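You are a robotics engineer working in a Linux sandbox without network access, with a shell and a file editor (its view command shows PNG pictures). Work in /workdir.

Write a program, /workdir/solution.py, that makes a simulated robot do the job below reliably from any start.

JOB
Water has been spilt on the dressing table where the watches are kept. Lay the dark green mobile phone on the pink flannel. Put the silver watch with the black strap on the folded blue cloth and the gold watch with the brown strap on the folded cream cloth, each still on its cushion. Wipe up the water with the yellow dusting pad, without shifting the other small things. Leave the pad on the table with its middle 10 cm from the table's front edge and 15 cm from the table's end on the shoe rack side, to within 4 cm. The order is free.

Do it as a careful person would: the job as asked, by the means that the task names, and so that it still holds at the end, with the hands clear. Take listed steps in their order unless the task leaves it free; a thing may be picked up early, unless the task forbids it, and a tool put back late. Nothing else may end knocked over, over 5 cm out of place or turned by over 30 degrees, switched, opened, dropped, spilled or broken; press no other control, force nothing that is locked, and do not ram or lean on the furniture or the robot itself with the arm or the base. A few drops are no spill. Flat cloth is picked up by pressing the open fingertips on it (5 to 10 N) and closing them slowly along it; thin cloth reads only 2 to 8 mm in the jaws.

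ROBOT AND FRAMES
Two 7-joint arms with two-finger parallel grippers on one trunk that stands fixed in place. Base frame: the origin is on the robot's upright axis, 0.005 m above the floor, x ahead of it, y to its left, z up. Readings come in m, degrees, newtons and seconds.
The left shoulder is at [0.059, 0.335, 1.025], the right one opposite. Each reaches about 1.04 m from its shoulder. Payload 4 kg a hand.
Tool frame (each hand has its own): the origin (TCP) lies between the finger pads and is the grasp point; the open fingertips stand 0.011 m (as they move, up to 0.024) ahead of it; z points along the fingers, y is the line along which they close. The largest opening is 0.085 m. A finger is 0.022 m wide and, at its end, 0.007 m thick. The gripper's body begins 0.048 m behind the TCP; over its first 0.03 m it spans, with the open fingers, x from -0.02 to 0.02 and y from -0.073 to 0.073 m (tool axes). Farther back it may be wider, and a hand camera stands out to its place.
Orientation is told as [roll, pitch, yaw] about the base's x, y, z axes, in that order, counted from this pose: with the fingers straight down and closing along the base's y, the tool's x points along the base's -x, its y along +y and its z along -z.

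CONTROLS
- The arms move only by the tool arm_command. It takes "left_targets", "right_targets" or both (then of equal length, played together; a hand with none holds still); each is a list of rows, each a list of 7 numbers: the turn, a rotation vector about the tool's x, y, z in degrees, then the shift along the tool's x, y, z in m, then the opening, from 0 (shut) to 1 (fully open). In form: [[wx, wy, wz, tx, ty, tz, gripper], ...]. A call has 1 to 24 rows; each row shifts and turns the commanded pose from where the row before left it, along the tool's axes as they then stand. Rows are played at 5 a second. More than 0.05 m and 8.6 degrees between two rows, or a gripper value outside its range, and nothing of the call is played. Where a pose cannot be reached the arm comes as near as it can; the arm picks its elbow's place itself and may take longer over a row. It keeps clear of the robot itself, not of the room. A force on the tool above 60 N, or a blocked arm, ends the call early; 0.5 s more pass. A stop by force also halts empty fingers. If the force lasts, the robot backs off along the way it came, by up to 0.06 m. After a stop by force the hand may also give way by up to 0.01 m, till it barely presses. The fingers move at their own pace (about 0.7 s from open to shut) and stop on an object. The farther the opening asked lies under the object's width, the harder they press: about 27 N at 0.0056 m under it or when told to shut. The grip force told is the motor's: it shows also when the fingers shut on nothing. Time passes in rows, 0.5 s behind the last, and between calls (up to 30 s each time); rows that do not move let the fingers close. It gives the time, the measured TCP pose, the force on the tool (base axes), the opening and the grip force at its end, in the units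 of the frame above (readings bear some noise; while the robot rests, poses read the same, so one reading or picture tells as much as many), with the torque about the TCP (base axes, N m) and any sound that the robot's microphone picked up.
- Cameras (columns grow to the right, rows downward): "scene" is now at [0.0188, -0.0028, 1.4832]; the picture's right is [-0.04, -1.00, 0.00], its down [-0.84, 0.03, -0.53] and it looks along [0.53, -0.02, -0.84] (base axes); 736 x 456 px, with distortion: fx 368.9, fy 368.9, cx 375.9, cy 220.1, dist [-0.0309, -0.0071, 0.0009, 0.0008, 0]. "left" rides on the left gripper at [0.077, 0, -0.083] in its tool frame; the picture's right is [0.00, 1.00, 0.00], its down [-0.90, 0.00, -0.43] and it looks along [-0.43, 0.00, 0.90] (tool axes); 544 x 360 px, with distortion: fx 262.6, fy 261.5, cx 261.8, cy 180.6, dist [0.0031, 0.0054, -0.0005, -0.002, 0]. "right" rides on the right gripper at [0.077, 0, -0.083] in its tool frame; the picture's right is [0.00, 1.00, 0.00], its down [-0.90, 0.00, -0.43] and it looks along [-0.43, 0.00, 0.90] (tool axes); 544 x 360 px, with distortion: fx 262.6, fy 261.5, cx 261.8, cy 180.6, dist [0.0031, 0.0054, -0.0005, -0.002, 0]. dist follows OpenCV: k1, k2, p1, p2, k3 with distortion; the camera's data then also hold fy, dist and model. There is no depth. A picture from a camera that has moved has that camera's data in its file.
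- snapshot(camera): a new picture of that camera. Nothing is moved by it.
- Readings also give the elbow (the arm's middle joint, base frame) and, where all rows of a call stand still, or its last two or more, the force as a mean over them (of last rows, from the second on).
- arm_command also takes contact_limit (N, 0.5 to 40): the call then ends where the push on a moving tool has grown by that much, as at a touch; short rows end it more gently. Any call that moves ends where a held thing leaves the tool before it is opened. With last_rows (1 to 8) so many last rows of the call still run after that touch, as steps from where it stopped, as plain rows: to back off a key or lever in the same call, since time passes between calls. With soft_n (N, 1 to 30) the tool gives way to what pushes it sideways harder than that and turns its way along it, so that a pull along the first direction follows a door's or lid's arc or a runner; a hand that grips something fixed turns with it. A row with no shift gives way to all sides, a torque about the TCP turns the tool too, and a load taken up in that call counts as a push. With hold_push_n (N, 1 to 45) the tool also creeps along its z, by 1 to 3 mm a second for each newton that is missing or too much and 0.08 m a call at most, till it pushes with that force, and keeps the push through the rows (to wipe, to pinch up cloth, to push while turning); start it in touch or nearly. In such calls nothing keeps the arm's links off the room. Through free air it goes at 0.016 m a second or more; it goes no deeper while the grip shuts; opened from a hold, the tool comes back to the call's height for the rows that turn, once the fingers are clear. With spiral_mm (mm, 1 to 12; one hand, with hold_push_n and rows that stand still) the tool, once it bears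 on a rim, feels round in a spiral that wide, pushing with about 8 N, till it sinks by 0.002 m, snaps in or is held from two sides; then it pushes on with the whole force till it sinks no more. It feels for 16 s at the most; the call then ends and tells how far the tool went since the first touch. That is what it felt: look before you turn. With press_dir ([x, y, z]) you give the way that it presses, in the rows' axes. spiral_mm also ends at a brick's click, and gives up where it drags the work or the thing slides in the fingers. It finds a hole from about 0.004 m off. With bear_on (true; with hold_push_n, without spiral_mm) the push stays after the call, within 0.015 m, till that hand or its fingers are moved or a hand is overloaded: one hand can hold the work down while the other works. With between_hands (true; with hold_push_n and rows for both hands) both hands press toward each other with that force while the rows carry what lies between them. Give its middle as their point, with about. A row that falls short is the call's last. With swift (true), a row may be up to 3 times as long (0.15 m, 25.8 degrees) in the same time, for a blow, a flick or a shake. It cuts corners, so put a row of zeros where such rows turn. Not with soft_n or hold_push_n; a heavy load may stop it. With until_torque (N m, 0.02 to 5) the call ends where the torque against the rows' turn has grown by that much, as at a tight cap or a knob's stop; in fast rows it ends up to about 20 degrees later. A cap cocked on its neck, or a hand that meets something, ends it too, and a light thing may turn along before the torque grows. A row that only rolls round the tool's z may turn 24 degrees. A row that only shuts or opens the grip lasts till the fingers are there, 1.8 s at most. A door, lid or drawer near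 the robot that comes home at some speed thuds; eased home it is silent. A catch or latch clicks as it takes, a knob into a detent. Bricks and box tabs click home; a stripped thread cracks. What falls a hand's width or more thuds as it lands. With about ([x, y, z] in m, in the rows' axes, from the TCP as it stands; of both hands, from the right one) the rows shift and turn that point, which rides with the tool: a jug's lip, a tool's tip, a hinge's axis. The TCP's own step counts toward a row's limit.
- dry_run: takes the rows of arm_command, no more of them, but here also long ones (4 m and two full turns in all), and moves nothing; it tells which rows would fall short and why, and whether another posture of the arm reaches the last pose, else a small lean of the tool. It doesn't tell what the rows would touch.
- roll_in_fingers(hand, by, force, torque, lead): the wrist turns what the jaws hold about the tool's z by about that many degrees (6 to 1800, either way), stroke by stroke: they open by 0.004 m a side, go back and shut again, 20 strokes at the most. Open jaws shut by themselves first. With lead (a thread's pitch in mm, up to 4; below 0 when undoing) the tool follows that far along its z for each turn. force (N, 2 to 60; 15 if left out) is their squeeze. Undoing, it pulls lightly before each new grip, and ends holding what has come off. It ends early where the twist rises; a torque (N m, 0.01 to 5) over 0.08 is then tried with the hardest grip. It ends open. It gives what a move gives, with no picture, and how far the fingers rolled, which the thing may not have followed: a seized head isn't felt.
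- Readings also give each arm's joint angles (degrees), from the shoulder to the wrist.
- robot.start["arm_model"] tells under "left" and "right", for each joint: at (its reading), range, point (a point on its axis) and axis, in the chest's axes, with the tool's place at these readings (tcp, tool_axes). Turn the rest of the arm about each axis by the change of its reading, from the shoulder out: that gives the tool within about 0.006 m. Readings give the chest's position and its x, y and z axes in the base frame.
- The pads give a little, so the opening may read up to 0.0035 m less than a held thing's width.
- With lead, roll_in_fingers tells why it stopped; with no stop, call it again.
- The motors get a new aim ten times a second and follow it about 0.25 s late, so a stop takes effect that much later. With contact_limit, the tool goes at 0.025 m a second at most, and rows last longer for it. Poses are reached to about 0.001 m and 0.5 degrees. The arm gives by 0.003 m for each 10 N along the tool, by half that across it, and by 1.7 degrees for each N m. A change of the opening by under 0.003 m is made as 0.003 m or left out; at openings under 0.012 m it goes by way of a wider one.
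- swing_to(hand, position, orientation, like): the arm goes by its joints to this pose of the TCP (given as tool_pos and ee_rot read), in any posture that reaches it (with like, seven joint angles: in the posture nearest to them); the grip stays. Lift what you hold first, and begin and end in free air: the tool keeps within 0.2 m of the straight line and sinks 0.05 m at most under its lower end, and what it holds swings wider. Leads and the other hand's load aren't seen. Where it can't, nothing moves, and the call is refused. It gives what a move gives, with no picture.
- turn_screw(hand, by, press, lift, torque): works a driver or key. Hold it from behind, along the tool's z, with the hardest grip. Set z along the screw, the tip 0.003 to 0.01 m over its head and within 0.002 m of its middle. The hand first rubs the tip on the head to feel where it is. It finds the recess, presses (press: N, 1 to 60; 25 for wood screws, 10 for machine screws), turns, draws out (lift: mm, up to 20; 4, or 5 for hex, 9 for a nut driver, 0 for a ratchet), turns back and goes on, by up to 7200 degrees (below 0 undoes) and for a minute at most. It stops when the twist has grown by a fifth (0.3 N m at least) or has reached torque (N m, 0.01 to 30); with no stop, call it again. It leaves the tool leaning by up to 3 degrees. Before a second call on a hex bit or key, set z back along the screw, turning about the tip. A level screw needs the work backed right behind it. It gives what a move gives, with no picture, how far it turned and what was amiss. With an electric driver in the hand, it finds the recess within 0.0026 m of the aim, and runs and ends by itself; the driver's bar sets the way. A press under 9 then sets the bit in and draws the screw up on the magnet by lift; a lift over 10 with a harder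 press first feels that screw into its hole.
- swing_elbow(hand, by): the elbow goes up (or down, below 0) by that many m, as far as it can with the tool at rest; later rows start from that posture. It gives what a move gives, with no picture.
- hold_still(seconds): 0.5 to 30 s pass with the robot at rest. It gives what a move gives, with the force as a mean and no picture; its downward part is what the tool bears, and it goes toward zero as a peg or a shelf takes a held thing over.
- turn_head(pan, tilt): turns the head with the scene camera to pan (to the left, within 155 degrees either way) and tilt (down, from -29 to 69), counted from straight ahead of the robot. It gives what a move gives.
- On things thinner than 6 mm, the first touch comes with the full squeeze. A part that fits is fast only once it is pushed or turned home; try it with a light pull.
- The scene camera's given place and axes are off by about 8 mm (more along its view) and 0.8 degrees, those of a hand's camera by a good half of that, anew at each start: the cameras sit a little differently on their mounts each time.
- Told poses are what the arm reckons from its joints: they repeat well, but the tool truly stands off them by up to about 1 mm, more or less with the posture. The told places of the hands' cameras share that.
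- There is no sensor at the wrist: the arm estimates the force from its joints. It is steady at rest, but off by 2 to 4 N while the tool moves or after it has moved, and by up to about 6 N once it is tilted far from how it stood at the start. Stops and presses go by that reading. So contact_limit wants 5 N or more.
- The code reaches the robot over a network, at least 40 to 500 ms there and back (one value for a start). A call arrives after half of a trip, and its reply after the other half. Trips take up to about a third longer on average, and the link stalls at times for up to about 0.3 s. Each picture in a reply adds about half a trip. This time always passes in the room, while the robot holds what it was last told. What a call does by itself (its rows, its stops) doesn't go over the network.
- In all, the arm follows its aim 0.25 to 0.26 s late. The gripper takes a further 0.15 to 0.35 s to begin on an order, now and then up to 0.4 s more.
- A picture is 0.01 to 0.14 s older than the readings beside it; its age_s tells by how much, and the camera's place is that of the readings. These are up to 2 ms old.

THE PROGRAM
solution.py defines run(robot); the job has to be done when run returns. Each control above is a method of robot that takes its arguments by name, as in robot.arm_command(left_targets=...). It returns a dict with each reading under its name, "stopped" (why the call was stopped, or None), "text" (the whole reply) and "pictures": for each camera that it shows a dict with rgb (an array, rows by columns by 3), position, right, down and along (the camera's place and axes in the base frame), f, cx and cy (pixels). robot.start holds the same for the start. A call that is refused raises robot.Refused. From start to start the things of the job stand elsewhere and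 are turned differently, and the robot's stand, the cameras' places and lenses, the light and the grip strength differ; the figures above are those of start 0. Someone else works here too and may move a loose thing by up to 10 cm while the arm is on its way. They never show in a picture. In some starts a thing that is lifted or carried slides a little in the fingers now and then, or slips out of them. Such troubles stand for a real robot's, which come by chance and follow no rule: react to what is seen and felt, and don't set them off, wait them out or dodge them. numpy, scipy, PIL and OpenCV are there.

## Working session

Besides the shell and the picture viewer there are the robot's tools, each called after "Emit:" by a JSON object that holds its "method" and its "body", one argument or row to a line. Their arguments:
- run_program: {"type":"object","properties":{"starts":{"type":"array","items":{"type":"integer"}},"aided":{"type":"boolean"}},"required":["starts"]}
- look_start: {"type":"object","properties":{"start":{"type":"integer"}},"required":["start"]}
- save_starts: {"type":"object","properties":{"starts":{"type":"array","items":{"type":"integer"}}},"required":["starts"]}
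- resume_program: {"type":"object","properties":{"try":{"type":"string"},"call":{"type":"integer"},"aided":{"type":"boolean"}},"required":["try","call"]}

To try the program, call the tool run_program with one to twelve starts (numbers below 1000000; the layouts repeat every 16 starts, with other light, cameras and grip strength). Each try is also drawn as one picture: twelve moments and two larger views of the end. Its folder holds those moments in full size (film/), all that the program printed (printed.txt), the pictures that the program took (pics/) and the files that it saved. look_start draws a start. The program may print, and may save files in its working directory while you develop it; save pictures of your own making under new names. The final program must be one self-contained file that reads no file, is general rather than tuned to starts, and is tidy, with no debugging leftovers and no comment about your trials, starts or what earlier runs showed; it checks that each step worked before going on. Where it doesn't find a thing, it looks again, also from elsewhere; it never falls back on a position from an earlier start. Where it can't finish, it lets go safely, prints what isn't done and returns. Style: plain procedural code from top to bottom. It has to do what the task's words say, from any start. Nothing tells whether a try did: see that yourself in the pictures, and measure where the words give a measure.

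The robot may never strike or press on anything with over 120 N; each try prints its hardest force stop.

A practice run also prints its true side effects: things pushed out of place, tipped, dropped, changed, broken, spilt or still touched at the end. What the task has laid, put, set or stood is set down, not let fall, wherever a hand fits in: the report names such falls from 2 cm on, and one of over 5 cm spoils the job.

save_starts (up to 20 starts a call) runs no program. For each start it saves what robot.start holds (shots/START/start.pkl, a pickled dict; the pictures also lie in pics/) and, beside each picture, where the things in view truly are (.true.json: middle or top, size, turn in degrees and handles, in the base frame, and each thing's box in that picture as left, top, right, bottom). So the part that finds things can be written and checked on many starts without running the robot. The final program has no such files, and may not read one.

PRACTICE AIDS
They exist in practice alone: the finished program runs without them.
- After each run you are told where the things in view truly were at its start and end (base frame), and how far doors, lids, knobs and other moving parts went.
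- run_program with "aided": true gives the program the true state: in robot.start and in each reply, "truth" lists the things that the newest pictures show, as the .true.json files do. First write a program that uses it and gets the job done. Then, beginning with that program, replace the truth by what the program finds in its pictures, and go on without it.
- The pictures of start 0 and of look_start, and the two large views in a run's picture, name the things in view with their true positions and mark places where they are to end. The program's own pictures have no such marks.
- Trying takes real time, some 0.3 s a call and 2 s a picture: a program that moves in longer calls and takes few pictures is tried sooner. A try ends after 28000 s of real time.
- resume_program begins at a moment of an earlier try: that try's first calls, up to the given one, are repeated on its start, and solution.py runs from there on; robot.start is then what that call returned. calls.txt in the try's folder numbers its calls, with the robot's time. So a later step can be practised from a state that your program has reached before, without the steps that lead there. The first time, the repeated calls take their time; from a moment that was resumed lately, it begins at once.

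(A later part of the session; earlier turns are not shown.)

View /workdir/dev/m.png

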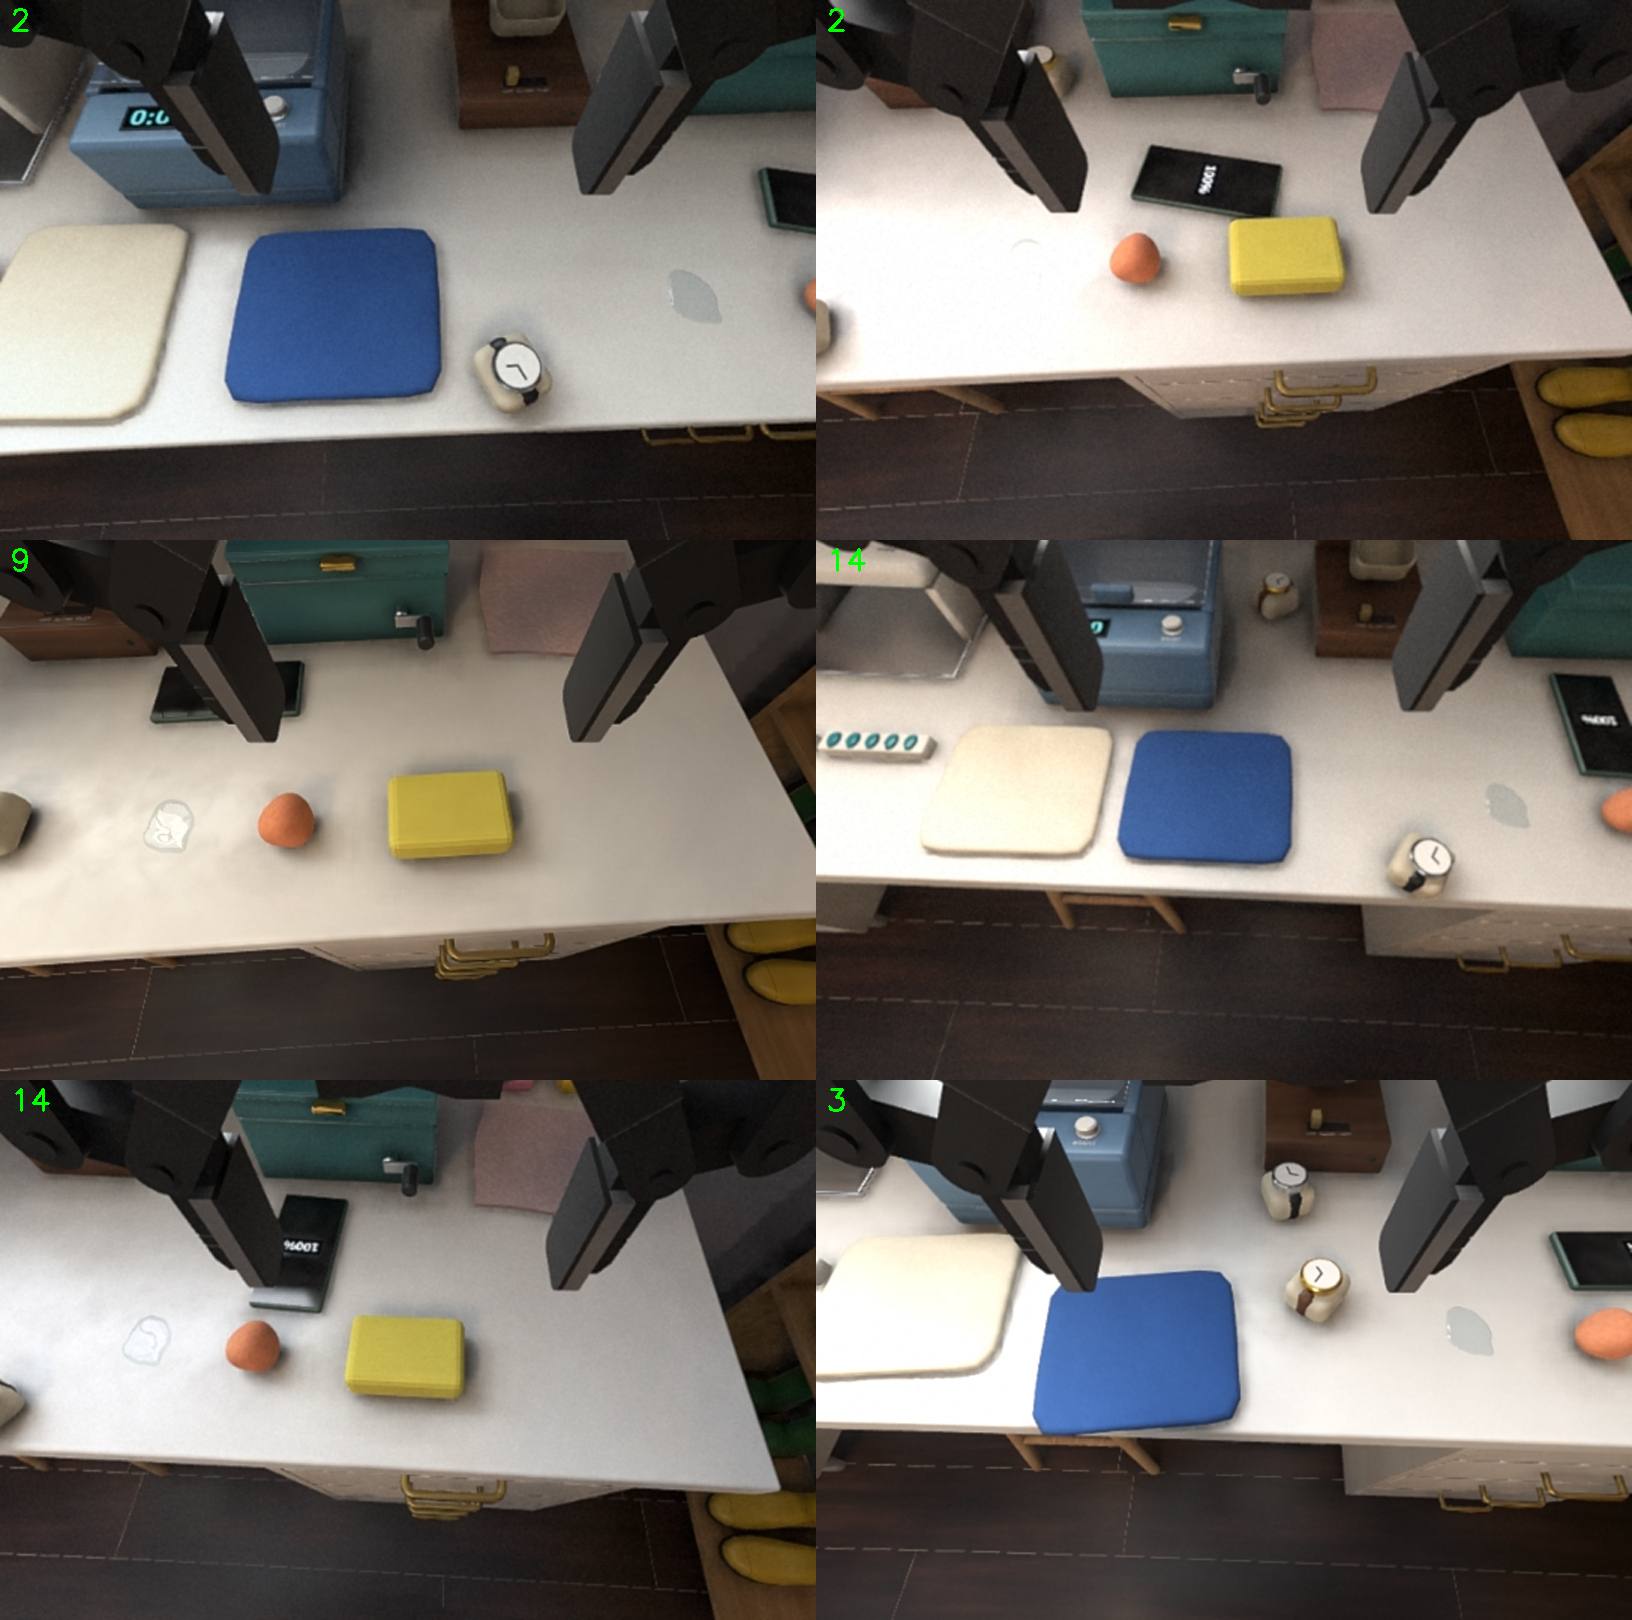

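```bash
cd /workdir && cat > dev/kin.py <<'E'
import pickle,numpy as np
from scipy.spatial.transform import Rotation as Rot
from scipy.optimize import least_squares
s=pickle.load(open('/workdir/shots/0/start.pkl','rb'))
def fk(h,q,pts=False):
    m=s['arm_model'][h]; R=np.eye(3); t=np.zeros(3); P=[]
    for a,p,q0,qq in zip(m['axis'],m['point'],m['at'],q):
        a=np.array(a)/np.linalg.norm(a); p=np.array(p)
        P.append(R@p+t)
        r=Rot.from_rotvec(a*np.radians(qq-q0)).as_matrix()
        t=t+R@(p-r@p); R=R@r
    c=np.array(s['chest position'])
    if pts: return np.array(P)+c
    return R@m['tcp']+t+c, R@np.array(m['tool_axes']).T
R0=np.diag([-1.,1,-1])
def orient(head,lean): return Rot.from_euler('ZY',[head+180,lean],degrees=True).as_matrix()@R0
def ik(h,p,R,q0):
    f=lambda q:np.r_[(fk(h,q)[0]-p)*100,Rot.from_matrix(fk(h,q)[1]@R.T).as_rotvec()*30,(q[2]-q0[2])*0.01]
    return least_squares(f,q0).x
if __name__=='__main__':
    print(orient(0,25).round(2))
    for h,sg in(('left',1),('right',-1)):
        for p in ([0.45,0.5*sg,1.05],[0.6,0.2*sg,0.95],[0.85,0.35*sg,0.8]):
            q=ik(h,np.array(p),orient(0,25),np.array([-20,20,-20,90,10,50,0.]))
            print(h,p,q.round(),fk(h,q,True)[[3,5]].round(3).tolist())
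E
python3 dev/kin.py
cat > solution.py <<'E'
import numpy as np, pickle, time
from scipy.spatial.transform import Rotation as Rot
R0=np.diag([-1.,1,-1])
def orient(head,lean): return Rot.from_euler('ZY',[head+180,lean],degrees=True).as_matrix()@R0
def rpy(R): return Rot.from_matrix(R@R0).as_euler('xyz',degrees=True).tolist()
def run(robot):
    log=[]
    def show(n,r):
        print('==',n,list(r.get('pictures',{}).keys()),[k for k in r]); print(r['text']); log.append((n,r))
    for h,sg in(('left',1),('right',-1)):
        try: show('swing',robot.swing_to(hand=h,position=[0.45,0.48*sg,1.08],orientation=rpy(orient(0,25)),like=[-40,10,-20,100,5,50,0]))
        except robot.Refused as e: print('refused',e)
    show('head',robot.turn_head(pan=0,tilt=48))
    show('snap',robot.snapshot(camera='scene'))
    show('cmd',robot.arm_command(left_targets=[[0,0,8,0,0.04,0,1]]))
    show('cmd',robot.arm_command(left_targets=[[0,0,0,0,0,0,1]]))
    show('dry',robot.dry_run(left_targets=[[0,0,0,0.3,0,0,1],[0,0,0,0.3,0,0,1]]))
    show('dry',robot.dry_run(left_targets=[[0,0,0,0.1,0,0,1]]))
    pickle.dump(log,open('log.pkl','wb'))
E
```

```text
[[ 0.91 -0.    0.42]
 [-0.   -1.   -0.  ]
 [ 0.42  0.   -0.91]]
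left [0.45, 0.5, 1.05] [-53.   3. -20. 109. -16.  48.  42.] [[0.068, 0.35, 1.445], [0.319, 0.5, 1.33]]
left [0.6, 0.2, 0.95] [  3.  26. -20. 100.  30.  35. -41.] [[0.24, 0.325, 1.405], [0.469, 0.2, 1.231]]
left [0.85, 0.35, 0.8] [ -9.  65. -20.  52.  25.  42. -11.] [[0.434, 0.396, 1.205], [0.719, 0.35, 1.081]]
right [0.45, -0.5, 1.05] [-53.   3. -20. 109. -16.  48.  42.] [[0.068, -0.35, 1.445], [0.319, -0.5, 1.33]]
right [0.6, -0.2, 0.95] [  3.  26. -20. 100.  30.  35. -41.] [[0.24, -0.325, 1.405], [0.469, -0.2, 1.231]]
right [0.85, -0.35, 0.8] [ -9.  65. -20.  52.  25.  42. -11.] [[0.434, -0.396, 1.205], [0.719, -0.35, 1.08]]
```

Emit:
{"method": "run_program", "body": {
  "starts": [14],
  "aided": true
}}

```text
start 14: the program ran to its end; ended at 19 s after 8 calls; force stops 0; side effects: none; picture: runs/003_start14/film.png
truly, at the start (base frame, m): mobile phone middle [0.709, -0.216, 0.765], turned 85.0 degrees; make-up flannel middle [0.846, -0.48, 0.763], its own corners [[0.75, -0.554, 0.763], [0.915, -0.575, 0.763], [0.939, -0.41, 0.763], [0.773, -0.389, 0.763]], 100% lying open; automatic watch on its cushion middle [0.542, 0.014, 0.78], turned -123.0 degrees; polishing cloth middle [0.622, 0.207, 0.766], turned -2.0 degrees; automatic watch on its cushion middle [0.904, 0.13, 0.78], turned -147.0 degrees; polishing cloth middle [0.63, 0.397, 0.766], turned -2.0 degrees; dusting pad middle [0.59, -0.322, 0.775]; dressing table top [0.819, 0.479, 0.76], turned -2.0 degrees; make-up sponge middle [0.594, -0.195, 0.779]; musical jewel box crank middle [0.78, -0.315, 0.796], turned to 0.0 degrees (shut 0.0, open 360.0); ultrasonic cleaner start button middle [0.761, 0.242, 0.853], slid to -0.0 (shut 0.0, open 0.004); musical jewel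 box lid middle [0.864, -0.253, 0.851], turned to -0.0 degrees (shut 0.0, open 100.0); musical jewel box middle [0.873, -0.254, 0.805], turned -92.0 degrees; ultrasonic cleaner lid middle [0.855, 0.298, 0.854], turned to -0.0 degrees (shut 0.0, open 100.0); ultrasonic cleaner middle [0.833, 0.299, 0.805], turned -92.0 degrees; watch winder power switch middle [0.833, 0.032, 0.808], slid to 0.0 (shut 0.0, open 0.028)
truly, at the end (base frame, m): mobile phone middle [0.709, -0.216, 0.765], turned 85.0 degrees; make-up flannel middle [0.846, -0.48, 0.763], its own corners [[0.75, -0.554, 0.763], [0.915, -0.575, 0.763], [0.939, -0.41, 0.763], [0.773, -0.389, 0.763]], 100% lying open; automatic watch on its cushion middle [0.542, 0.014, 0.78], turned -123.0 degrees; polishing cloth middle [0.622, 0.207, 0.766], turned -2.0 degrees; automatic watch on its cushion middle [0.904, 0.13, 0.78], turned -147.0 degrees; polishing cloth middle [0.63, 0.397, 0.766], turned -2.0 degrees; dusting pad middle [0.59, -0.322, 0.775]; dressing table top [0.819, 0.479, 0.76], turned -2.0 degrees; stand of gel nail tips middle [0.677, 0.56, 0.77], turned -92.0 degrees; ultrasonic cleaner start button middle [0.761, 0.242, 0.853], slid to -0.0 (shut 0.0, open 0.004); make-up sponge middle [0.594, -0.195, 0.779]
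truly, parts that move: musical jewel box crank turns from 0 (shut) to 360 (open) degrees: 0 at the start, 0 to 0 on the way, 0 at the end; ultrasonic cleaner start button slides from 0 (shut) to 4 (open) mm: -0 at the start, -0 to -0 on the way, -0 at the end; musical jewel box lid turns from 0 (shut) to 100 (open) degrees: -0 at the start, -0 to -0 on the way, -0 at the end; ultrasonic cleaner lid turns from 0 (shut) to 100 (open) degrees: -0 at the start, -0 to -0 on the way, -0 at the end; watch winder power switch slides from 0 (shut) to 28 (open) mm: 0 at the start, 0 to 0 on the way, 0 at the end; right dressing chest jewellery drawer slides from 0 (shut) to 360 (open) mm: 0 at the start, 0 to 0 on the way, 0 at the end
4402, 1.0798]
left_ee_rot: [-3.8, 24.7, 171.2]
left_wrist_force: [-0.6, 0.8, -1.4]
left_ft_torque: [-0.01, -0.18, 0.1]
left_gripper_width: 0.0853
left_grip_force: 0.0
left_joint angles: [-20.4, -3.0, 2.7, 108.7, -11.8, 51.7, 36.5]
left_elbow: [0.0379, 0.3269, 1.4451]
right_tool_pos: [0.45, -0.4796, 1.0797]
right_ee_rot: [-0.2, 24.9, 179.7]
right_wrist_force: [-0.3, -0.3, -1.6]
right_ft_torque: [0.04, 0.12, -0.04]
right_gripper_width: 0.0853
right_grip_force: 0.0
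right_joint angles: [-2.2, -1.3, 27.7, 106.8, -14.5, 53.4, 36.2]
right_elbow: [0.054, -0.3359, 1.4459]
left joints allow a turn about the tool's z of: [140.0, -210.0]
chest position: [0.0001, -0.0, 1.0249]
chest axes: [[1.0, 0.0, 0.0], [0.0, 1.0, 0.0001], [0.0, -0.0001, 1.0]]
head pan, tilt: [0.0, 48.1]
== cmd [] ['stopped', 'text', 'time', 'left_tool_pos', 'left_ee_rot', 'left_wrist_force', 'left_mean force', 'left_ft_torque', 'left_gripper_width', 'left_grip_force', 'left_joint angles', 'left_elbow', 'right_tool_pos', 'right_ee_rot', 'right_wrist_force', 'right_mean force', 'right_ft_torque', 'right_gripper_width', 'right_grip_force', 'right_joint angles', 'right_elbow', "left joints allow a turn about the tool's z of", 'chest position', 'chest axes', 'head pan, tilt', 'truth', 'pictures']
time: 19.2
left_tool_pos: [0.4494, 0.4404, 1.0796]
left_ee_rot: [-3.7, 24.7, 171.3]
left_wrist_force: [-0.4, 0.5, -1.3]
left_mean force: [-0.33, 0.47, -1.44]
left_ft_torque: [-0.03, -0.03, 0.16]
left_gripper_width: 0.0853
left_grip_force: 0.2
left_joint angles: [-20.4, -3.0, 2.8, 108.6, -12.0, 51.8, 36.7]
left_elbow: [0.0378, 0.328, 1.4449]
right_tool_pos: [0.4499, -0.4798, 1.0797]
right_ee_rot: [-0.2, 24.9, 179.6]
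right_wrist_force: [-0.2, -0.2, -1.5]
right_mean force: [-0.23, -0.21, -1.43]
right_ft_torque: [0.04, 0.13, -0.03]
right_gripper_width: 0.0853
right_grip_force: 0.1
right_joint angles: [-2.2, -1.3, 27.7, 106.8, -14.5, 53.4, 36.2]
right_elbow: [0.054, -0.3359, 1.4459]
left joints allow a turn about the tool's z of: [140.0, -210.0]
chest position: [0.0001, -0.0, 1.0249]
chest axes: [[1.0, 0.0, 0.0], [0.0, 1.0, 0.0], [0.0, 0.0, 1.0]]
head pan, tilt: [0.0, 48.1]
== dry [] ['stopped', 'text', 'left hand would fall short', 'truth', 'pictures']
left hand would fall short: row 2 (row 2: joint 4 at its end (1 is at the shoulder); short by 0.266 m and 0.0 degrees; no clear posture reaches the last pose from here)
== dry [] ['stopped', 'text', 'every row is in reach', 'truth', 'pictures']
every row is in reach
```

```bash
cd /workdir && ls -R runs/003_start14 | head -40; cat runs/003_start14/calls.txt; grep -E "^==|^time|tool_pos|ee_rot|joint ang" runs/003_start14/printed.txt | cut -c1-150
```

```text
runs/003_start14:
calls.txt
film
film.png
log.pkl
pics
printed.txt
solution.py

runs/003_start14/film:
00_0s.png
01_0s.png
02_6s.png
03_6s.png
04_6s.png
05_16s.png
06_16s.png
07_18s.png
08_18s.png
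09_18s.png
10_19s.png
11_19s.png

runs/003_start14/pics:
000_left.json
000_left.png
000_right.json
000_right.png
000_scene.json
000_scene.png
006_scene.json
006_scene.png
1 6.2 s swing_to
2 16.4 s swing_to
3 17.5 s turn_head
4 17.6 s snapshot
5 18.4 s arm_command
6 19.2 s arm_command
7 19.2 s dry_run
8 19.3 s dry_run
== swing [] ['stopped', 'text', 'time', 'left_tool_pos', 'left_ee_rot', 'left_wrist_force', 'left_ft_torque', 'left_gripper_width', 'left_grip_force',
time: 6.2
left_tool_pos: [0.4499, 0.4802, 1.0801]
left_ee_rot: [0.0, 25.0, 179.9]
left_joint angles: [-23.9, -0.6, 6.4, 106.3, -15.4, 53.3, 37.3]
right_tool_pos: [0.5315, -0.3318, 0.9838]
right_ee_rot: [-0.1, 0.1, 0.0]
right_joint angles: [37.6, 35.4, 64.2, 87.4, -32.2, 77.6, -150.5]
== swing [] ['stopped', 'text', 'time', 'left_tool_pos', 'left_ee_rot', 'left_wrist_force', 'left_ft_torque', 'left_gripper_width', 'left_grip_force',
time: 16.4
left_tool_pos: [0.45, 0.48, 1.08]
left_ee_rot: [0.0, 25.0, 179.9]
left_joint angles: [-23.9, -0.6, 6.4, 106.3, -15.3, 53.3, 37.3]
right_tool_pos: [0.45, -0.4796, 1.0798]
right_ee_rot: [-0.2, 24.9, 179.7]
right_joint angles: [-2.2, -1.3, 27.7, 106.8, -14.5, 53.4, 36.2]
== head [] ['stopped', 'text', 'time', 'left_tool_pos', 'left_ee_rot', 'left_wrist_force', 'left_ft_torque', 'left_gripper_width', 'left_grip_force', 
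time: 17.5
left_tool_pos: [0.45, 0.48, 1.08]
left_ee_rot: [0.0, 25.0, 179.9]
left_joint angles: [-23.9, -0.6, 6.4, 106.3, -15.4, 53.3, 37.3]
right_tool_pos: [0.45, -0.4797, 1.0796]
right_ee_rot: [-0.2, 24.9, 179.7]
right_joint angles: [-2.2, -1.2, 27.7, 106.8, -14.5, 53.4, 36.2]
== snap ['scene'] ['stopped', 'text', 'taken', 'truth', 'pictures']
== cmd [] ['stopped', 'text', 'time', 'left_tool_pos', 'left_ee_rot', 'left_wrist_force', 'left_ft_torque', 'left_gripper_width', 'left_grip_force', '
time: 18.4
left_tool_pos: [0.4493, 0.4402, 1.0798]
left_ee_rot: [-3.8, 24.7, 171.2]
left_joint angles: [-20.4, -3.0, 2.7, 108.7, -11.8, 51.7, 36.5]
right_tool_pos: [0.45, -0.4796, 1.0797]
right_ee_rot: [-0.2, 24.9, 179.7]
right_joint angles: [-2.2, -1.3, 27.7, 106.8, -14.5, 53.4, 36.2]
== cmd [] ['stopped', 'text', 'time', 'left_tool_pos', 'left_ee_rot', 'left_wrist_force', 'left_mean force', 'left_ft_torque', 'left_gripper_width', '
time: 19.2
left_tool_pos: [0.4494, 0.4404, 1.0796]
left_ee_rot: [-3.7, 24.7, 171.3]
left_joint angles: [-20.4, -3.0, 2.8, 108.6, -12.0, 51.8, 36.7]
right_tool_pos: [0.4499, -0.4798, 1.0797]
right_ee_rot: [-0.2, 24.9, 179.6]
right_joint angles: [-2.2, -1.3, 27.7, 106.8, -14.5, 53.4, 36.2]
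== dry [] ['stopped', 'text', 'left hand would fall short', 'truth', 'pictures']
== dry [] ['stopped', 'text', 'every row is in reach', 'truth', 'pictures']
```

View /workdir/runs/003_start14/film.png

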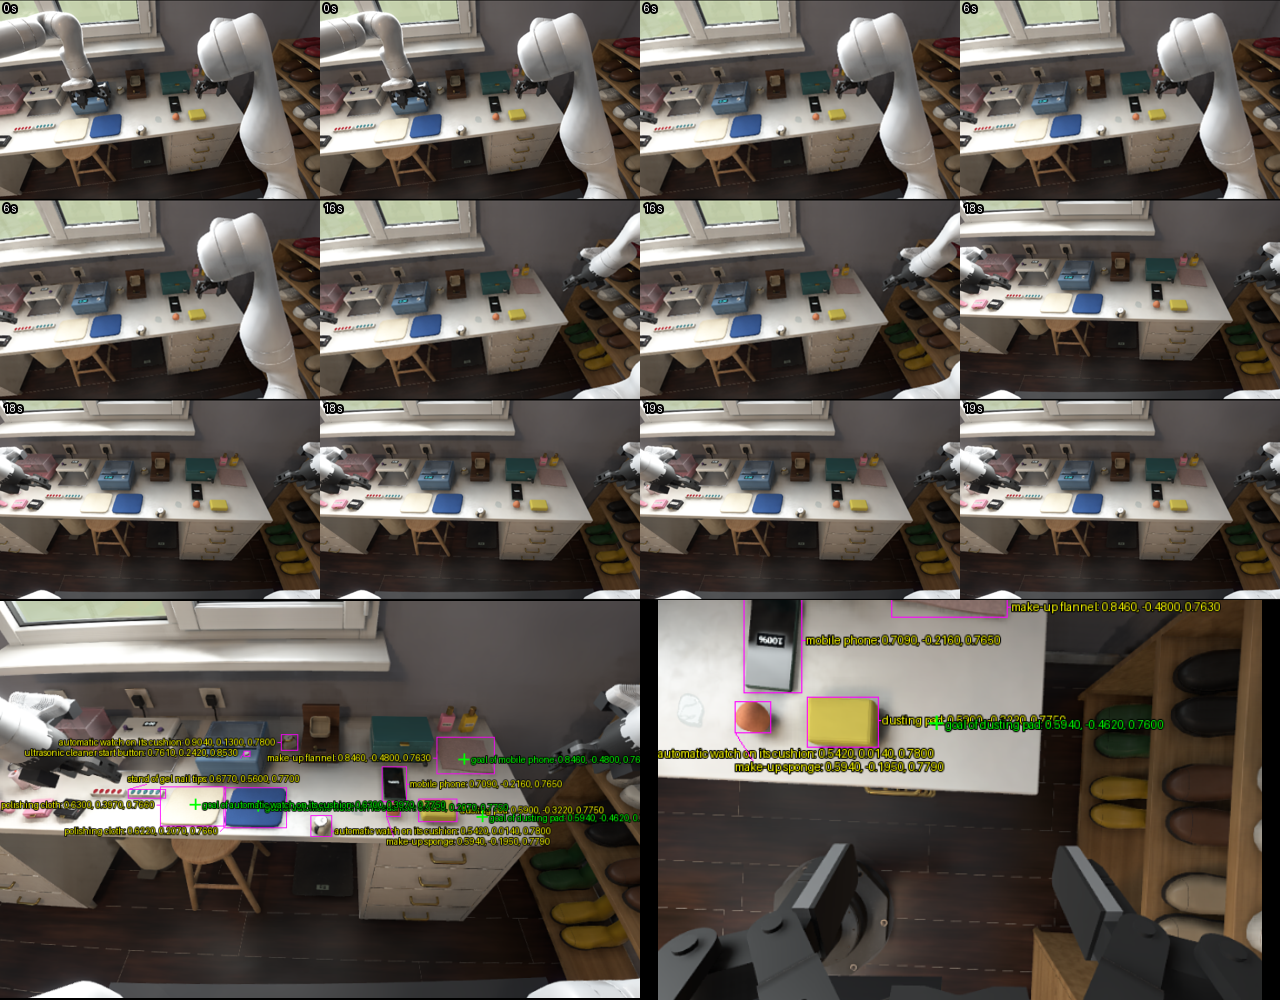

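```bash
cd /workdir && cat > dev/base.py <<'E'
import numpy as np, pickle, time
from scipy.spatial.transform import Rotation as Rot
R0=np.diag([-1.,1,-1])
CAM=np.array([0.077,0,-0.083])
def orient(head,lean): return Rot.from_euler('ZY',[head+180,lean],degrees=True).as_matrix()@R0
def rpy(R): return Rot.from_matrix(R@R0).as_euler('xyz',degrees=True).tolist()
S={}
def pose(h): return np.array(S['r'][h+'_tool_pos']),Rot.from_euler('xyz',S['r'][h+'_ee_rot'],degrees=True).as_matrix()@R0
def move(robot,h,p,R,g=1,step=0.045,**kw):
    p0,Ra=pose(h); w=Rot.from_matrix(Ra.T@R).as_rotvec(degrees=True)
    n=int(max(np.linalg.norm(p-p0)/step,np.linalg.norm(w)/8))+1
    rows=[]
    for i in range(n):
        Ri=Ra@Rot.from_rotvec(w*i/n,degrees=True).as_matrix()
        rows.append([*map(float,w/n),*map(float,Ri.T@(p-p0)/n),g])
    for k in range(0,n,24):
        S['r']=robot.arm_command(**{h+'_targets':rows[k:k+24]},**kw)
        if S['r']['stopped']: print('stopped',S['r']['stopped']); break
    e=np.linalg.norm(pose(h)[0]-p)
    if e>0.003: print('off',h,e,p)
LOG=[]
def snap(robot,c,name):
    r=robot.snapshot(camera=c); LOG.append(dict(name=name,cam=c,pic=r['pictures'][c],truth=r.get('truth'),read={k:v for k,v in S['r'].items() if k not in('pictures','truth')})); return r
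def park(robot):
    for h,sg in(('left',1),('right',-1)):
        S['r']=robot.swing_to(hand=h,position=[0.45,0.48*sg,1.08],orientation=rpy(orient(0,25)),like=[-40,10,-20,100,5,50,0])
    S['r']=robot.turn_head(pan=0,tilt=48)
def camto(robot,h,c,head=0,lean=25.5,g=1):
    R=orient(head,lean); move(robot,h,np.array(c)-R@CAM,R,g)
E
cat dev/base.py > solution.py; cat >> solution.py <<'E'
def run(robot):
    park(robot)
    T=snap(robot,'scene','scene')['truth']
    g=lambda n:[t for t in T if n in t['name']]
    z=g('phone')[0]['foot_top_z'][0]
    W=sorted(g('automatic'),key=lambda t:t['centre'][0])
    for k,w in enumerate(W):
        c=np.array(w['centre']); print(w)
        camto(robot,'left',[c[0],c[1],z+0.3]); snap(robot,'left','w')
        camto(robot,'left',[c[0],c[1],z+0.2]); snap(robot,'left','w')
        camto(robot,'left',[c[0],c[1],z+0.3])
    c=np.array(W[0]['centre'])
    for hd,ln in((0,-15),(0,65),(0,88),(-70,70)):
        R=orient(hd,ln); move(robot,'left',c+[0,0,0.2]-R[:,2]*0.06,R); move(robot,'left',c+[0,0,0.03]-R[:,2]*0.06,R); snap(robot,'left','side')
        move(robot,'left',c+[0,0,0.2]-R[:,2]*0.06,R)
    R=orient(-90,90); 
    move(robot,'left',np.array([0.5,0.06,1.0]),R)
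    move(robot,'right',np.array([0.5,-0.12,0.95]),orient(0,0)); snap(robot,'left','grip')
    move(robot,'right',np.array([0.5,-0.12,0.95]),orient(90,0)); snap(robot,'left','grip')
    move(robot,'right',np.array([0.5,-0.12,0.95]),orient(-90,0)); snap(robot,'left','grip')
    for gg in (0.72,0.5,0):
        move(robot,'right',np.array([0.5,-0.12,0.95]),orient(-90,0),gg); snap(robot,'left','grip'); snap(robot,'right','own'); print(S['r']['right_gripper_width'])
    pickle.dump(LOG,open('log.pkl','wb'))
E
cat > dev/sheet.py <<'E'
import pickle,sys,cv2,numpy as np
def sheet(ims,cols,out='/workdir/dev/m.png',scale=1):
    h=max(i.shape[0] for i in ims); w=max(i.shape[1] for i in ims)
    rows=(len(ims)+cols-1)//cols
    M=np.zeros((rows*h,cols*w,3),np.uint8)
    for k,i in enumerate(ims):
        if i.ndim==2: i=np.dstack([i]*3)
        M[k//cols*h:k//cols*h+i.shape[0],k%cols*w:k%cols*w+i.shape[1]]=i
    cv2.imwrite(out,cv2.resize(M[...,::-1],None,fx=scale,fy=scale,interpolation=cv2.INTER_AREA if scale<1 else cv2.INTER_CUBIC))
if __name__=='__main__':
    L=pickle.load(open(sys.argv[1]+'/log.pkl','rb'))
    sheet([l['pic']['rgb'] for l in L if l['cam']!='scene'],int(sys.argv[2]),scale=float(sys.argv[3]))
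E
```

```text
(no output)
```

Emit:
{"method": "run_program", "body": {
  "starts": [10],
  "aided": true
}}

```text
start 10: the program ran to its end; ended at 79 s after 46 calls; force stops 0; side effects: none; picture: runs/004_start10/film.png
truly, at the start (base frame, m): mobile phone middle [0.692, -0.081, 0.761], turned 4.0 degrees; make-up flannel middle [0.848, -0.343, 0.759], its own corners [[0.761, -0.427, 0.759], [0.928, -0.43, 0.759], [0.932, -0.262, 0.759], [0.765, -0.26, 0.759]], 100% lying open; automatic watch on its cushion middle [0.714, 0.127, 0.776], turned -158.0 degrees; polishing cloth middle [0.549, 0.315, 0.762], turned 4.0 degrees; automatic watch on its cushion middle [0.535, 0.109, 0.776], turned 93.0 degrees; polishing cloth middle [0.535, 0.505, 0.762], turned 4.0 degrees; dusting pad middle [0.576, -0.214, 0.771]; dressing table top [0.714, 0.608, 0.756], turned 4.0 degrees; make-up sponge middle [0.566, -0.087, 0.775]; musical jewel box crank middle [0.764, -0.186, 0.792], turned to 0.0 degrees (shut 0.0, open 360.0); musical jewel box lid middle [0.84, -0.115, 0.847], turned to -0.0 degrees (shut 0.0, open 100.0); musical jewel box middle [0.849, -0.115, 0.801], turned -86.0 degrees
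truly, at the end (base frame, m): mobile phone middle [0.692, -0.081, 0.761], turned 4.0 degrees; make-up flannel middle [0.848, -0.343, 0.759], its own corners [[0.761, -0.427, 0.759], [0.928, -0.43, 0.759], [0.932, -0.262, 0.759], [0.765, -0.26, 0.759]], 100% lying open; automatic watch on its cushion middle [0.714, 0.127, 0.776], turned -158.0 degrees; polishing cloth middle [0.549, 0.315, 0.762], turned 4.0 degrees; automatic watch on its cushion middle [0.535, 0.109, 0.776], turned 93.0 degrees; polishing cloth middle [0.535, 0.505, 0.762], turned 4.0 degrees; dusting pad middle [0.576, -0.214, 0.771]; make-up sponge middle [0.566, -0.087, 0.775]; musical jewel box crank middle [0.764, -0.186, 0.792], turned to 0.0 degrees (shut 0.0, open 360.0); watch winder power switch middle [0.778, 0.165, 0.804], slid to 0.0 (shut 0.0, open 0.028); ultrasonic cleaner start button middle [0.683, 0.365, 0.849], slid to -0.0 (shut 0.0, open 0.004); musical jewel box lid middle [0.84, -0.115, 0.847], turned to -0.0 degrees (shut 0.0, open 100.0); musical jewel box middle [0.849, -0.115, 0.801], turned -86.0 degrees; watch winder cup middle [0.846, 0.156, 0.837], turned to -0.0 degrees (shut 0.0, open 360.0); watch winder middle [0.841, 0.155, 0.819], turned -86.0 degrees; right dressing chest jewellery drawer middle [0.718, -0.254, 0.606], slid to 0.0 (shut 0.0, open 0.36)
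truly, parts that move: musical jewel box crank turns from 0 (shut) to 360 (open) degrees: 0 at the start, 0 to 0 on the way, 0 at the end; musical jewel box lid turns from 0 (shut) to 100 (open) degrees: -0 at the start, -0 to -0 on the way, -0 at the end; ultrasonic cleaner lid turns from 0 (shut) to 100 (open) degrees: -0 at the start, -0 to -0 on the way, -0 at the end; nail lamp start button slides from 0 (shut) to 4 (open) mm: -0 at the start, -0 to -0 on the way, -0 at the end; ultrasonic cleaner start button slides from 0 (shut) to 4 (open) mm: -0 at the start, -0 to -0 on the way, -0 at the end; watch winder power switch slides from 0 (shut) to 28 (open) mm: 0 at the start, 0 to 0 on the way, 0 at the end; watch winder cup turns from 0 (shut) to 360 (open) degrees: -0 at the start, -0 to -0 on the way, -0 at the end; right dressing chest jewellery drawer slides from 0 (shut) to 360 (open) mm: 0 at the start, 0 to 0 on the way, 0 at the end
{'name': 'automatic watch on its cushion', 'centre': [0.535, 0.109, 0.776], 'size': [0.046, 0.052, 0.039], 'yaw': 93.0, 'tilt': 0, 'foot_top_z': [0.756, 0.795]}
{'name': 'automatic watch on its cushion', 'centre': [0.714, 0.127, 0.776], 'size': [0.046, 0.052, 0.039], 'yaw': -158.0, 'tilt': 0, 'foot_top_z': [0.756, 0.795]}
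off left 0.004165754414278306 [0.47503655 0.109      0.97809397]
off left 0.17071143008284534 [0.47503655 0.109      0.80809397]
off left 0.06700355109992732 [0.51571637 0.16198133 0.99652121]
off left 0.1658768332987102 [0.51571637 0.16198133 0.82652121]
off left 0.06722084160908381 [0.51571637 0.16198133 0.99652121]
off left 0.05414000369412623 [0.5  0.06 1.  ]
0.0612
0.0424
0.0
```

```bash
cd /workdir; python3 dev/sheet.py runs/004_start10 4 0.9
```

```text
(no output)
```

View /workdir/dev/m.png

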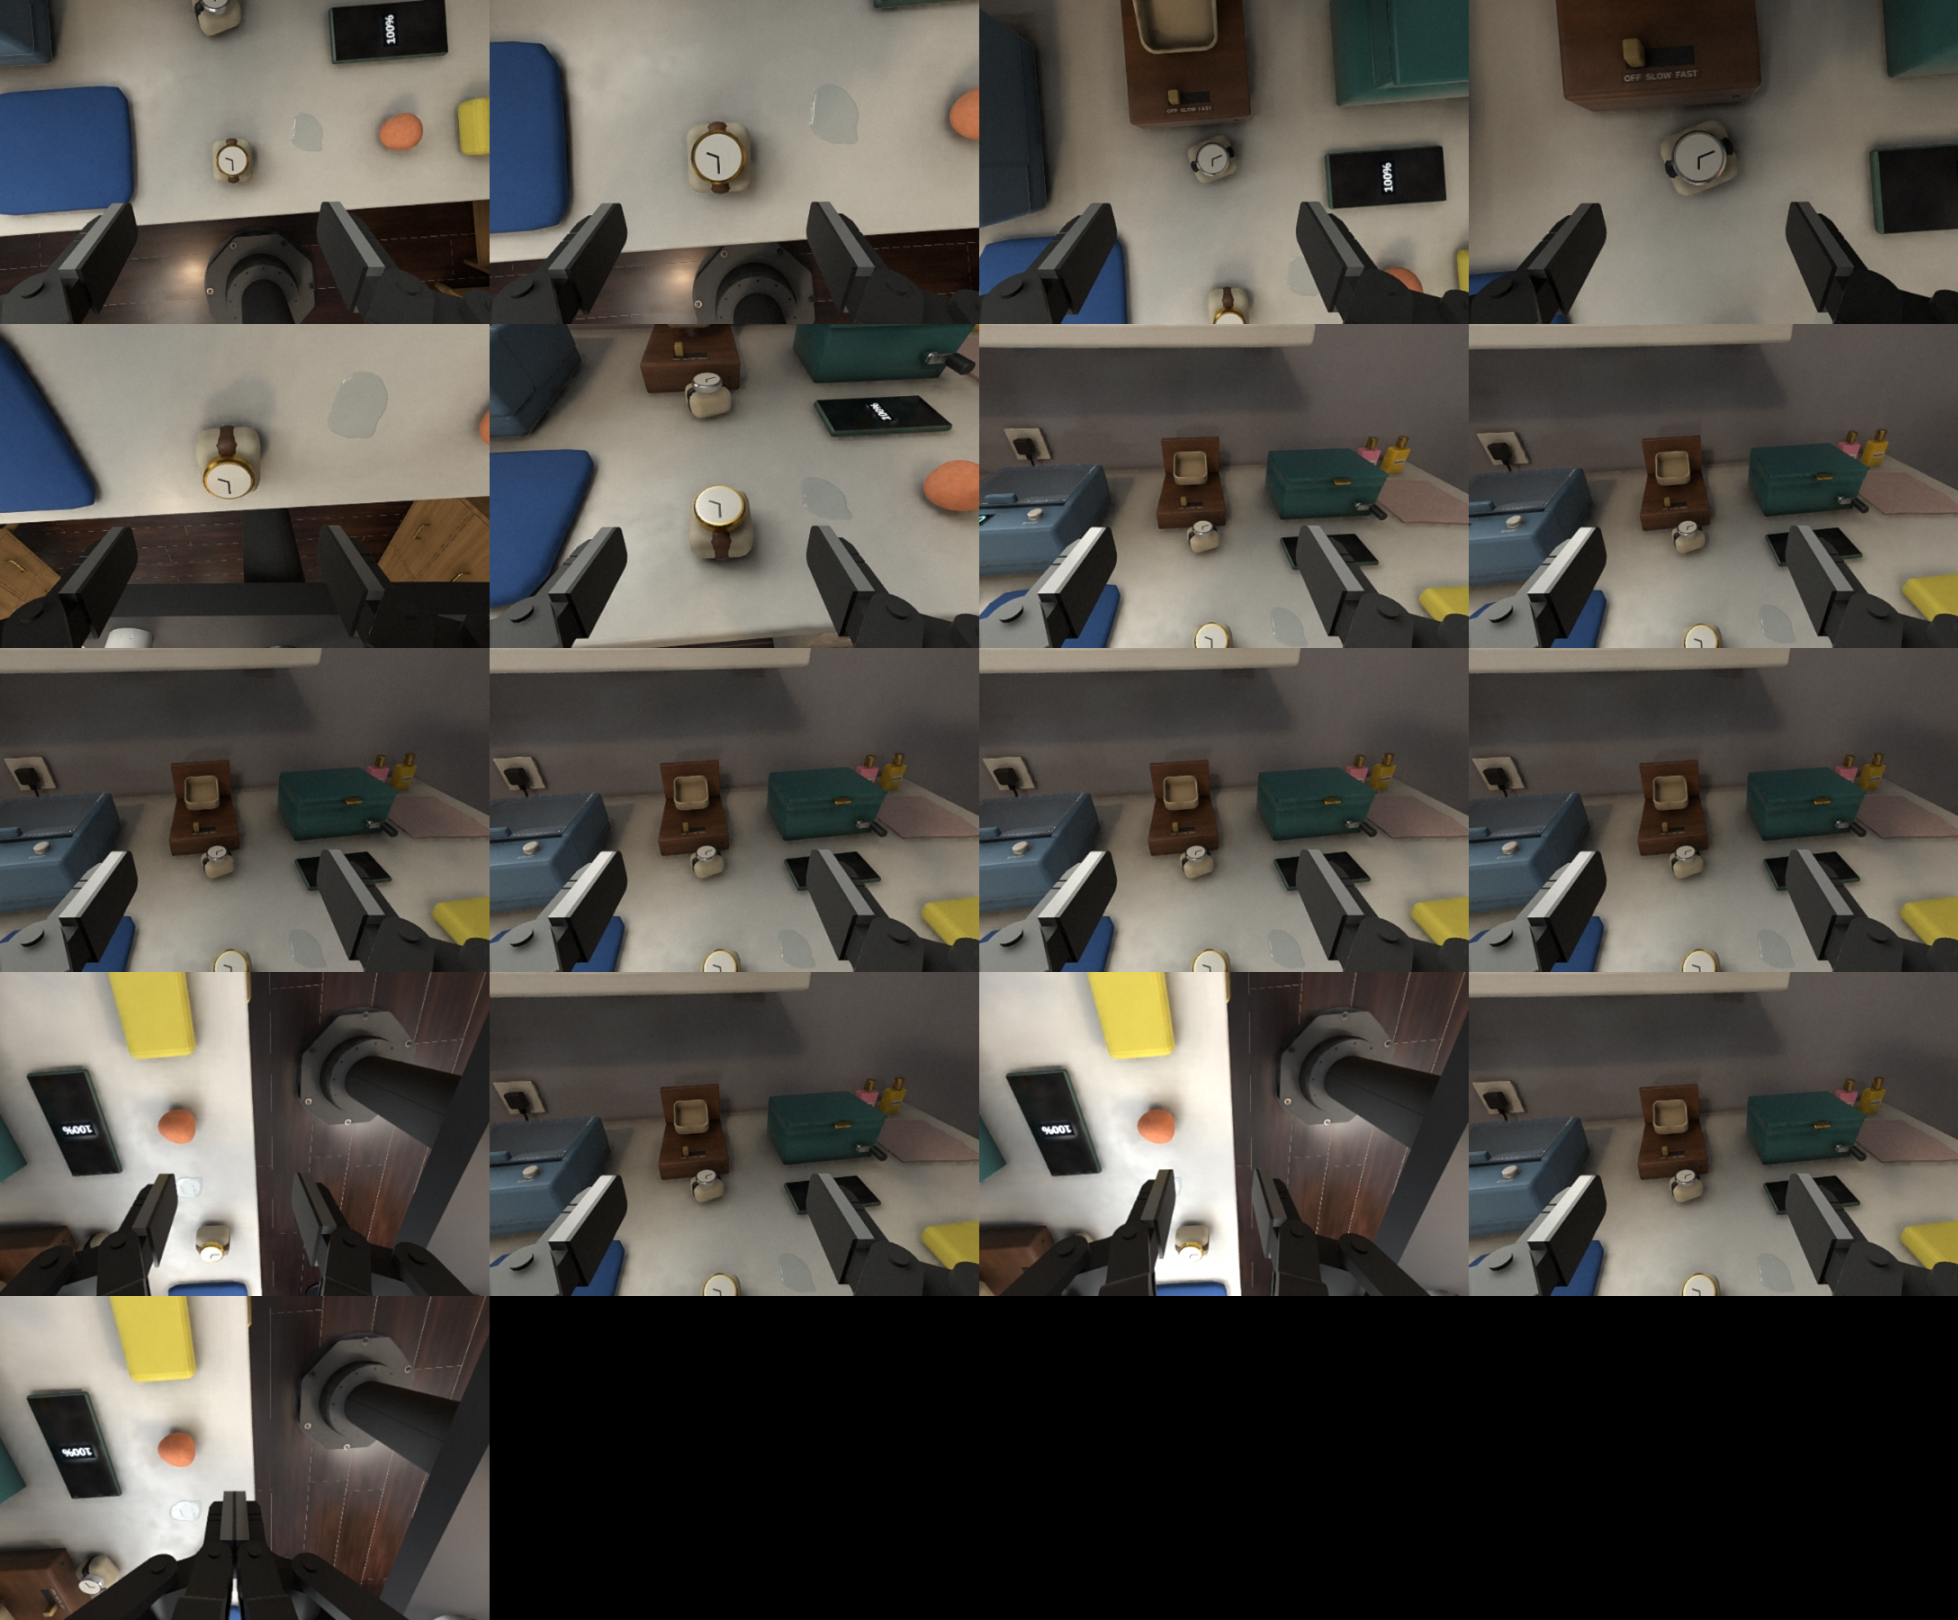

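```bash
cd /workdir && python3 - <<'E'
import pickle,sys,cv2
sys.path.insert(0,'dev')
from sheet import sheet
L=pickle.load(open('runs/004_start10/log.pkl','rb'))
for l in L[5:11]:
    r=l['read']; print(l['name'],r['left_tool_pos'],r['left_ee_rot'],r['left_joint angles'],r['stopped'],[ (k,r[k]) for k in r if not k.startswith(('left_','right_','chest','text','head'))])
print(L[7]['read']['text'])
sheet([cv2.resize(L[k]['pic']['rgb'][y:y+130,x:x+130],None,fx=3.5,fy=3.5,interpolation=cv2.INTER_CUBIC) for k,x,y in((2,190,110),(4,190,110),(5,190,90),(6,190,160))],4)
E
```

```text
side [0.5496, 0.1083, 0.8638] [0.0, -15.2, 179.9] [14.5, 51.8, -14.7, 63.1, 5.2, 80.0, -26.5] None [('stopped', None), ('time', 34.4), ("left joints allow a turn about the tool's z of", [230.0, -170.0])]
side [0.4819, 0.1088, 0.831] [0.3, 65.2, -179.4] [31.8, 63.5, -34.3, 139.0, 125.5, 99.7, -175.3] None [('stopped', None), ('time', 42.9), ("left joints allow a turn about the tool's z of", [360.0, -10.0])]
side [0.4762, 0.1083, 0.9788] [-0.1, 85.1, 180.0] [36.4, 55.4, -38.3, 143.1, 116.9, 117.5, -175.7] None [('stopped', None), ('time', 49.7), ('left hand out of reach, approached as far as the arm can', 'row 1 (row 1: joint 4, 6, 7 at its end (1 is at the shoulder); short by 0.04 m and 1.0 degrees)'), ("left joints allow a turn about the tool's z of", [360.0, 0.0])]
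side [0.4794, 0.1077, 0.979] [-10.1, 84.4, 167.5] [34.8, 54.7, -37.7, 144.9, 120.9, 116.5, -174.0] None [('stopped', None), ('time', 53.8), ('left hand out of reach, approached as far as the arm can', 'row 1 (row 1: joint 4, 6, 7 at its end (1 is at the shoulder); short by 0.018 m and 7.0 degrees)'), ("left joints allow a turn about the tool's z of", [350.0, 0.0])]
grip [0.4812, 0.1062, 0.9795] [-9.3, 84.4, 167.8] [33.8, 54.9, -38.4, 145.0, 122.1, 116.9, -173.1] None [('stopped', None), ('time', 59.5), ("right joints allow a turn about the tool's z of", [200.0, -250.0])]
grip [0.4812, 0.1062, 0.9793] [-9.6, 84.4, 167.5] [33.8, 55.0, -38.3, 145.0, 122.1, 117.0, -173.1] None [('stopped', None), ('time', 63.4), ("right joints allow a turn about the tool's z of", [290.0, -160.0])]
time: 49.7
left_tool_pos: [0.4762, 0.1083, 0.9788]
left_ee_rot: [-0.1, 85.1, 180.0]
left_wrist_force: [-2.3, -2.9, 2.5]
left_ft_torque: [-0.26, 0.28, 0.2]
left_gripper_width: 0.0852
left_grip_force: 0.0
left_joint angles: [36.4, 55.4, -38.3, 143.1, 116.9, 117.5, -175.7]
left_elbow: [0.341, 0.1309, 1.2671]
left hand out of reach, approached as far as the arm can: row 1 (row 1: joint 4, 6, 7 at its end (1 is at the shoulder); short by 0.04 m and 1.0 degrees)
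right_tool_pos: [0.4499, -0.48, 1.0799]
right_ee_rot: [0.2, 24.9, -179.9]
right_wrist_force: [-0.1, 1.0, 0.7]
right_ft_torque: [-0.16, -0.09, -0.09]
right_gripper_width: 0.0852
right_grip_force: 0.1
right_joint angles: [-22.9, -0.7, 7.2, 106.4, -15.1, 53.3, 37.0]
right_elbow: [0.054, -0.3331, 1.446]
left joints allow a turn about the tool's z of: [360.0, 0.0]
chest position: [-0.0001, -0.0, 1.0248]
chest axes: [[1.0, 0.0, 0.0], [0.0, 1.0, 0.0], [0.0, 0.0, 1.0]]
head pan, tilt: [-0.1, 47.9]
```

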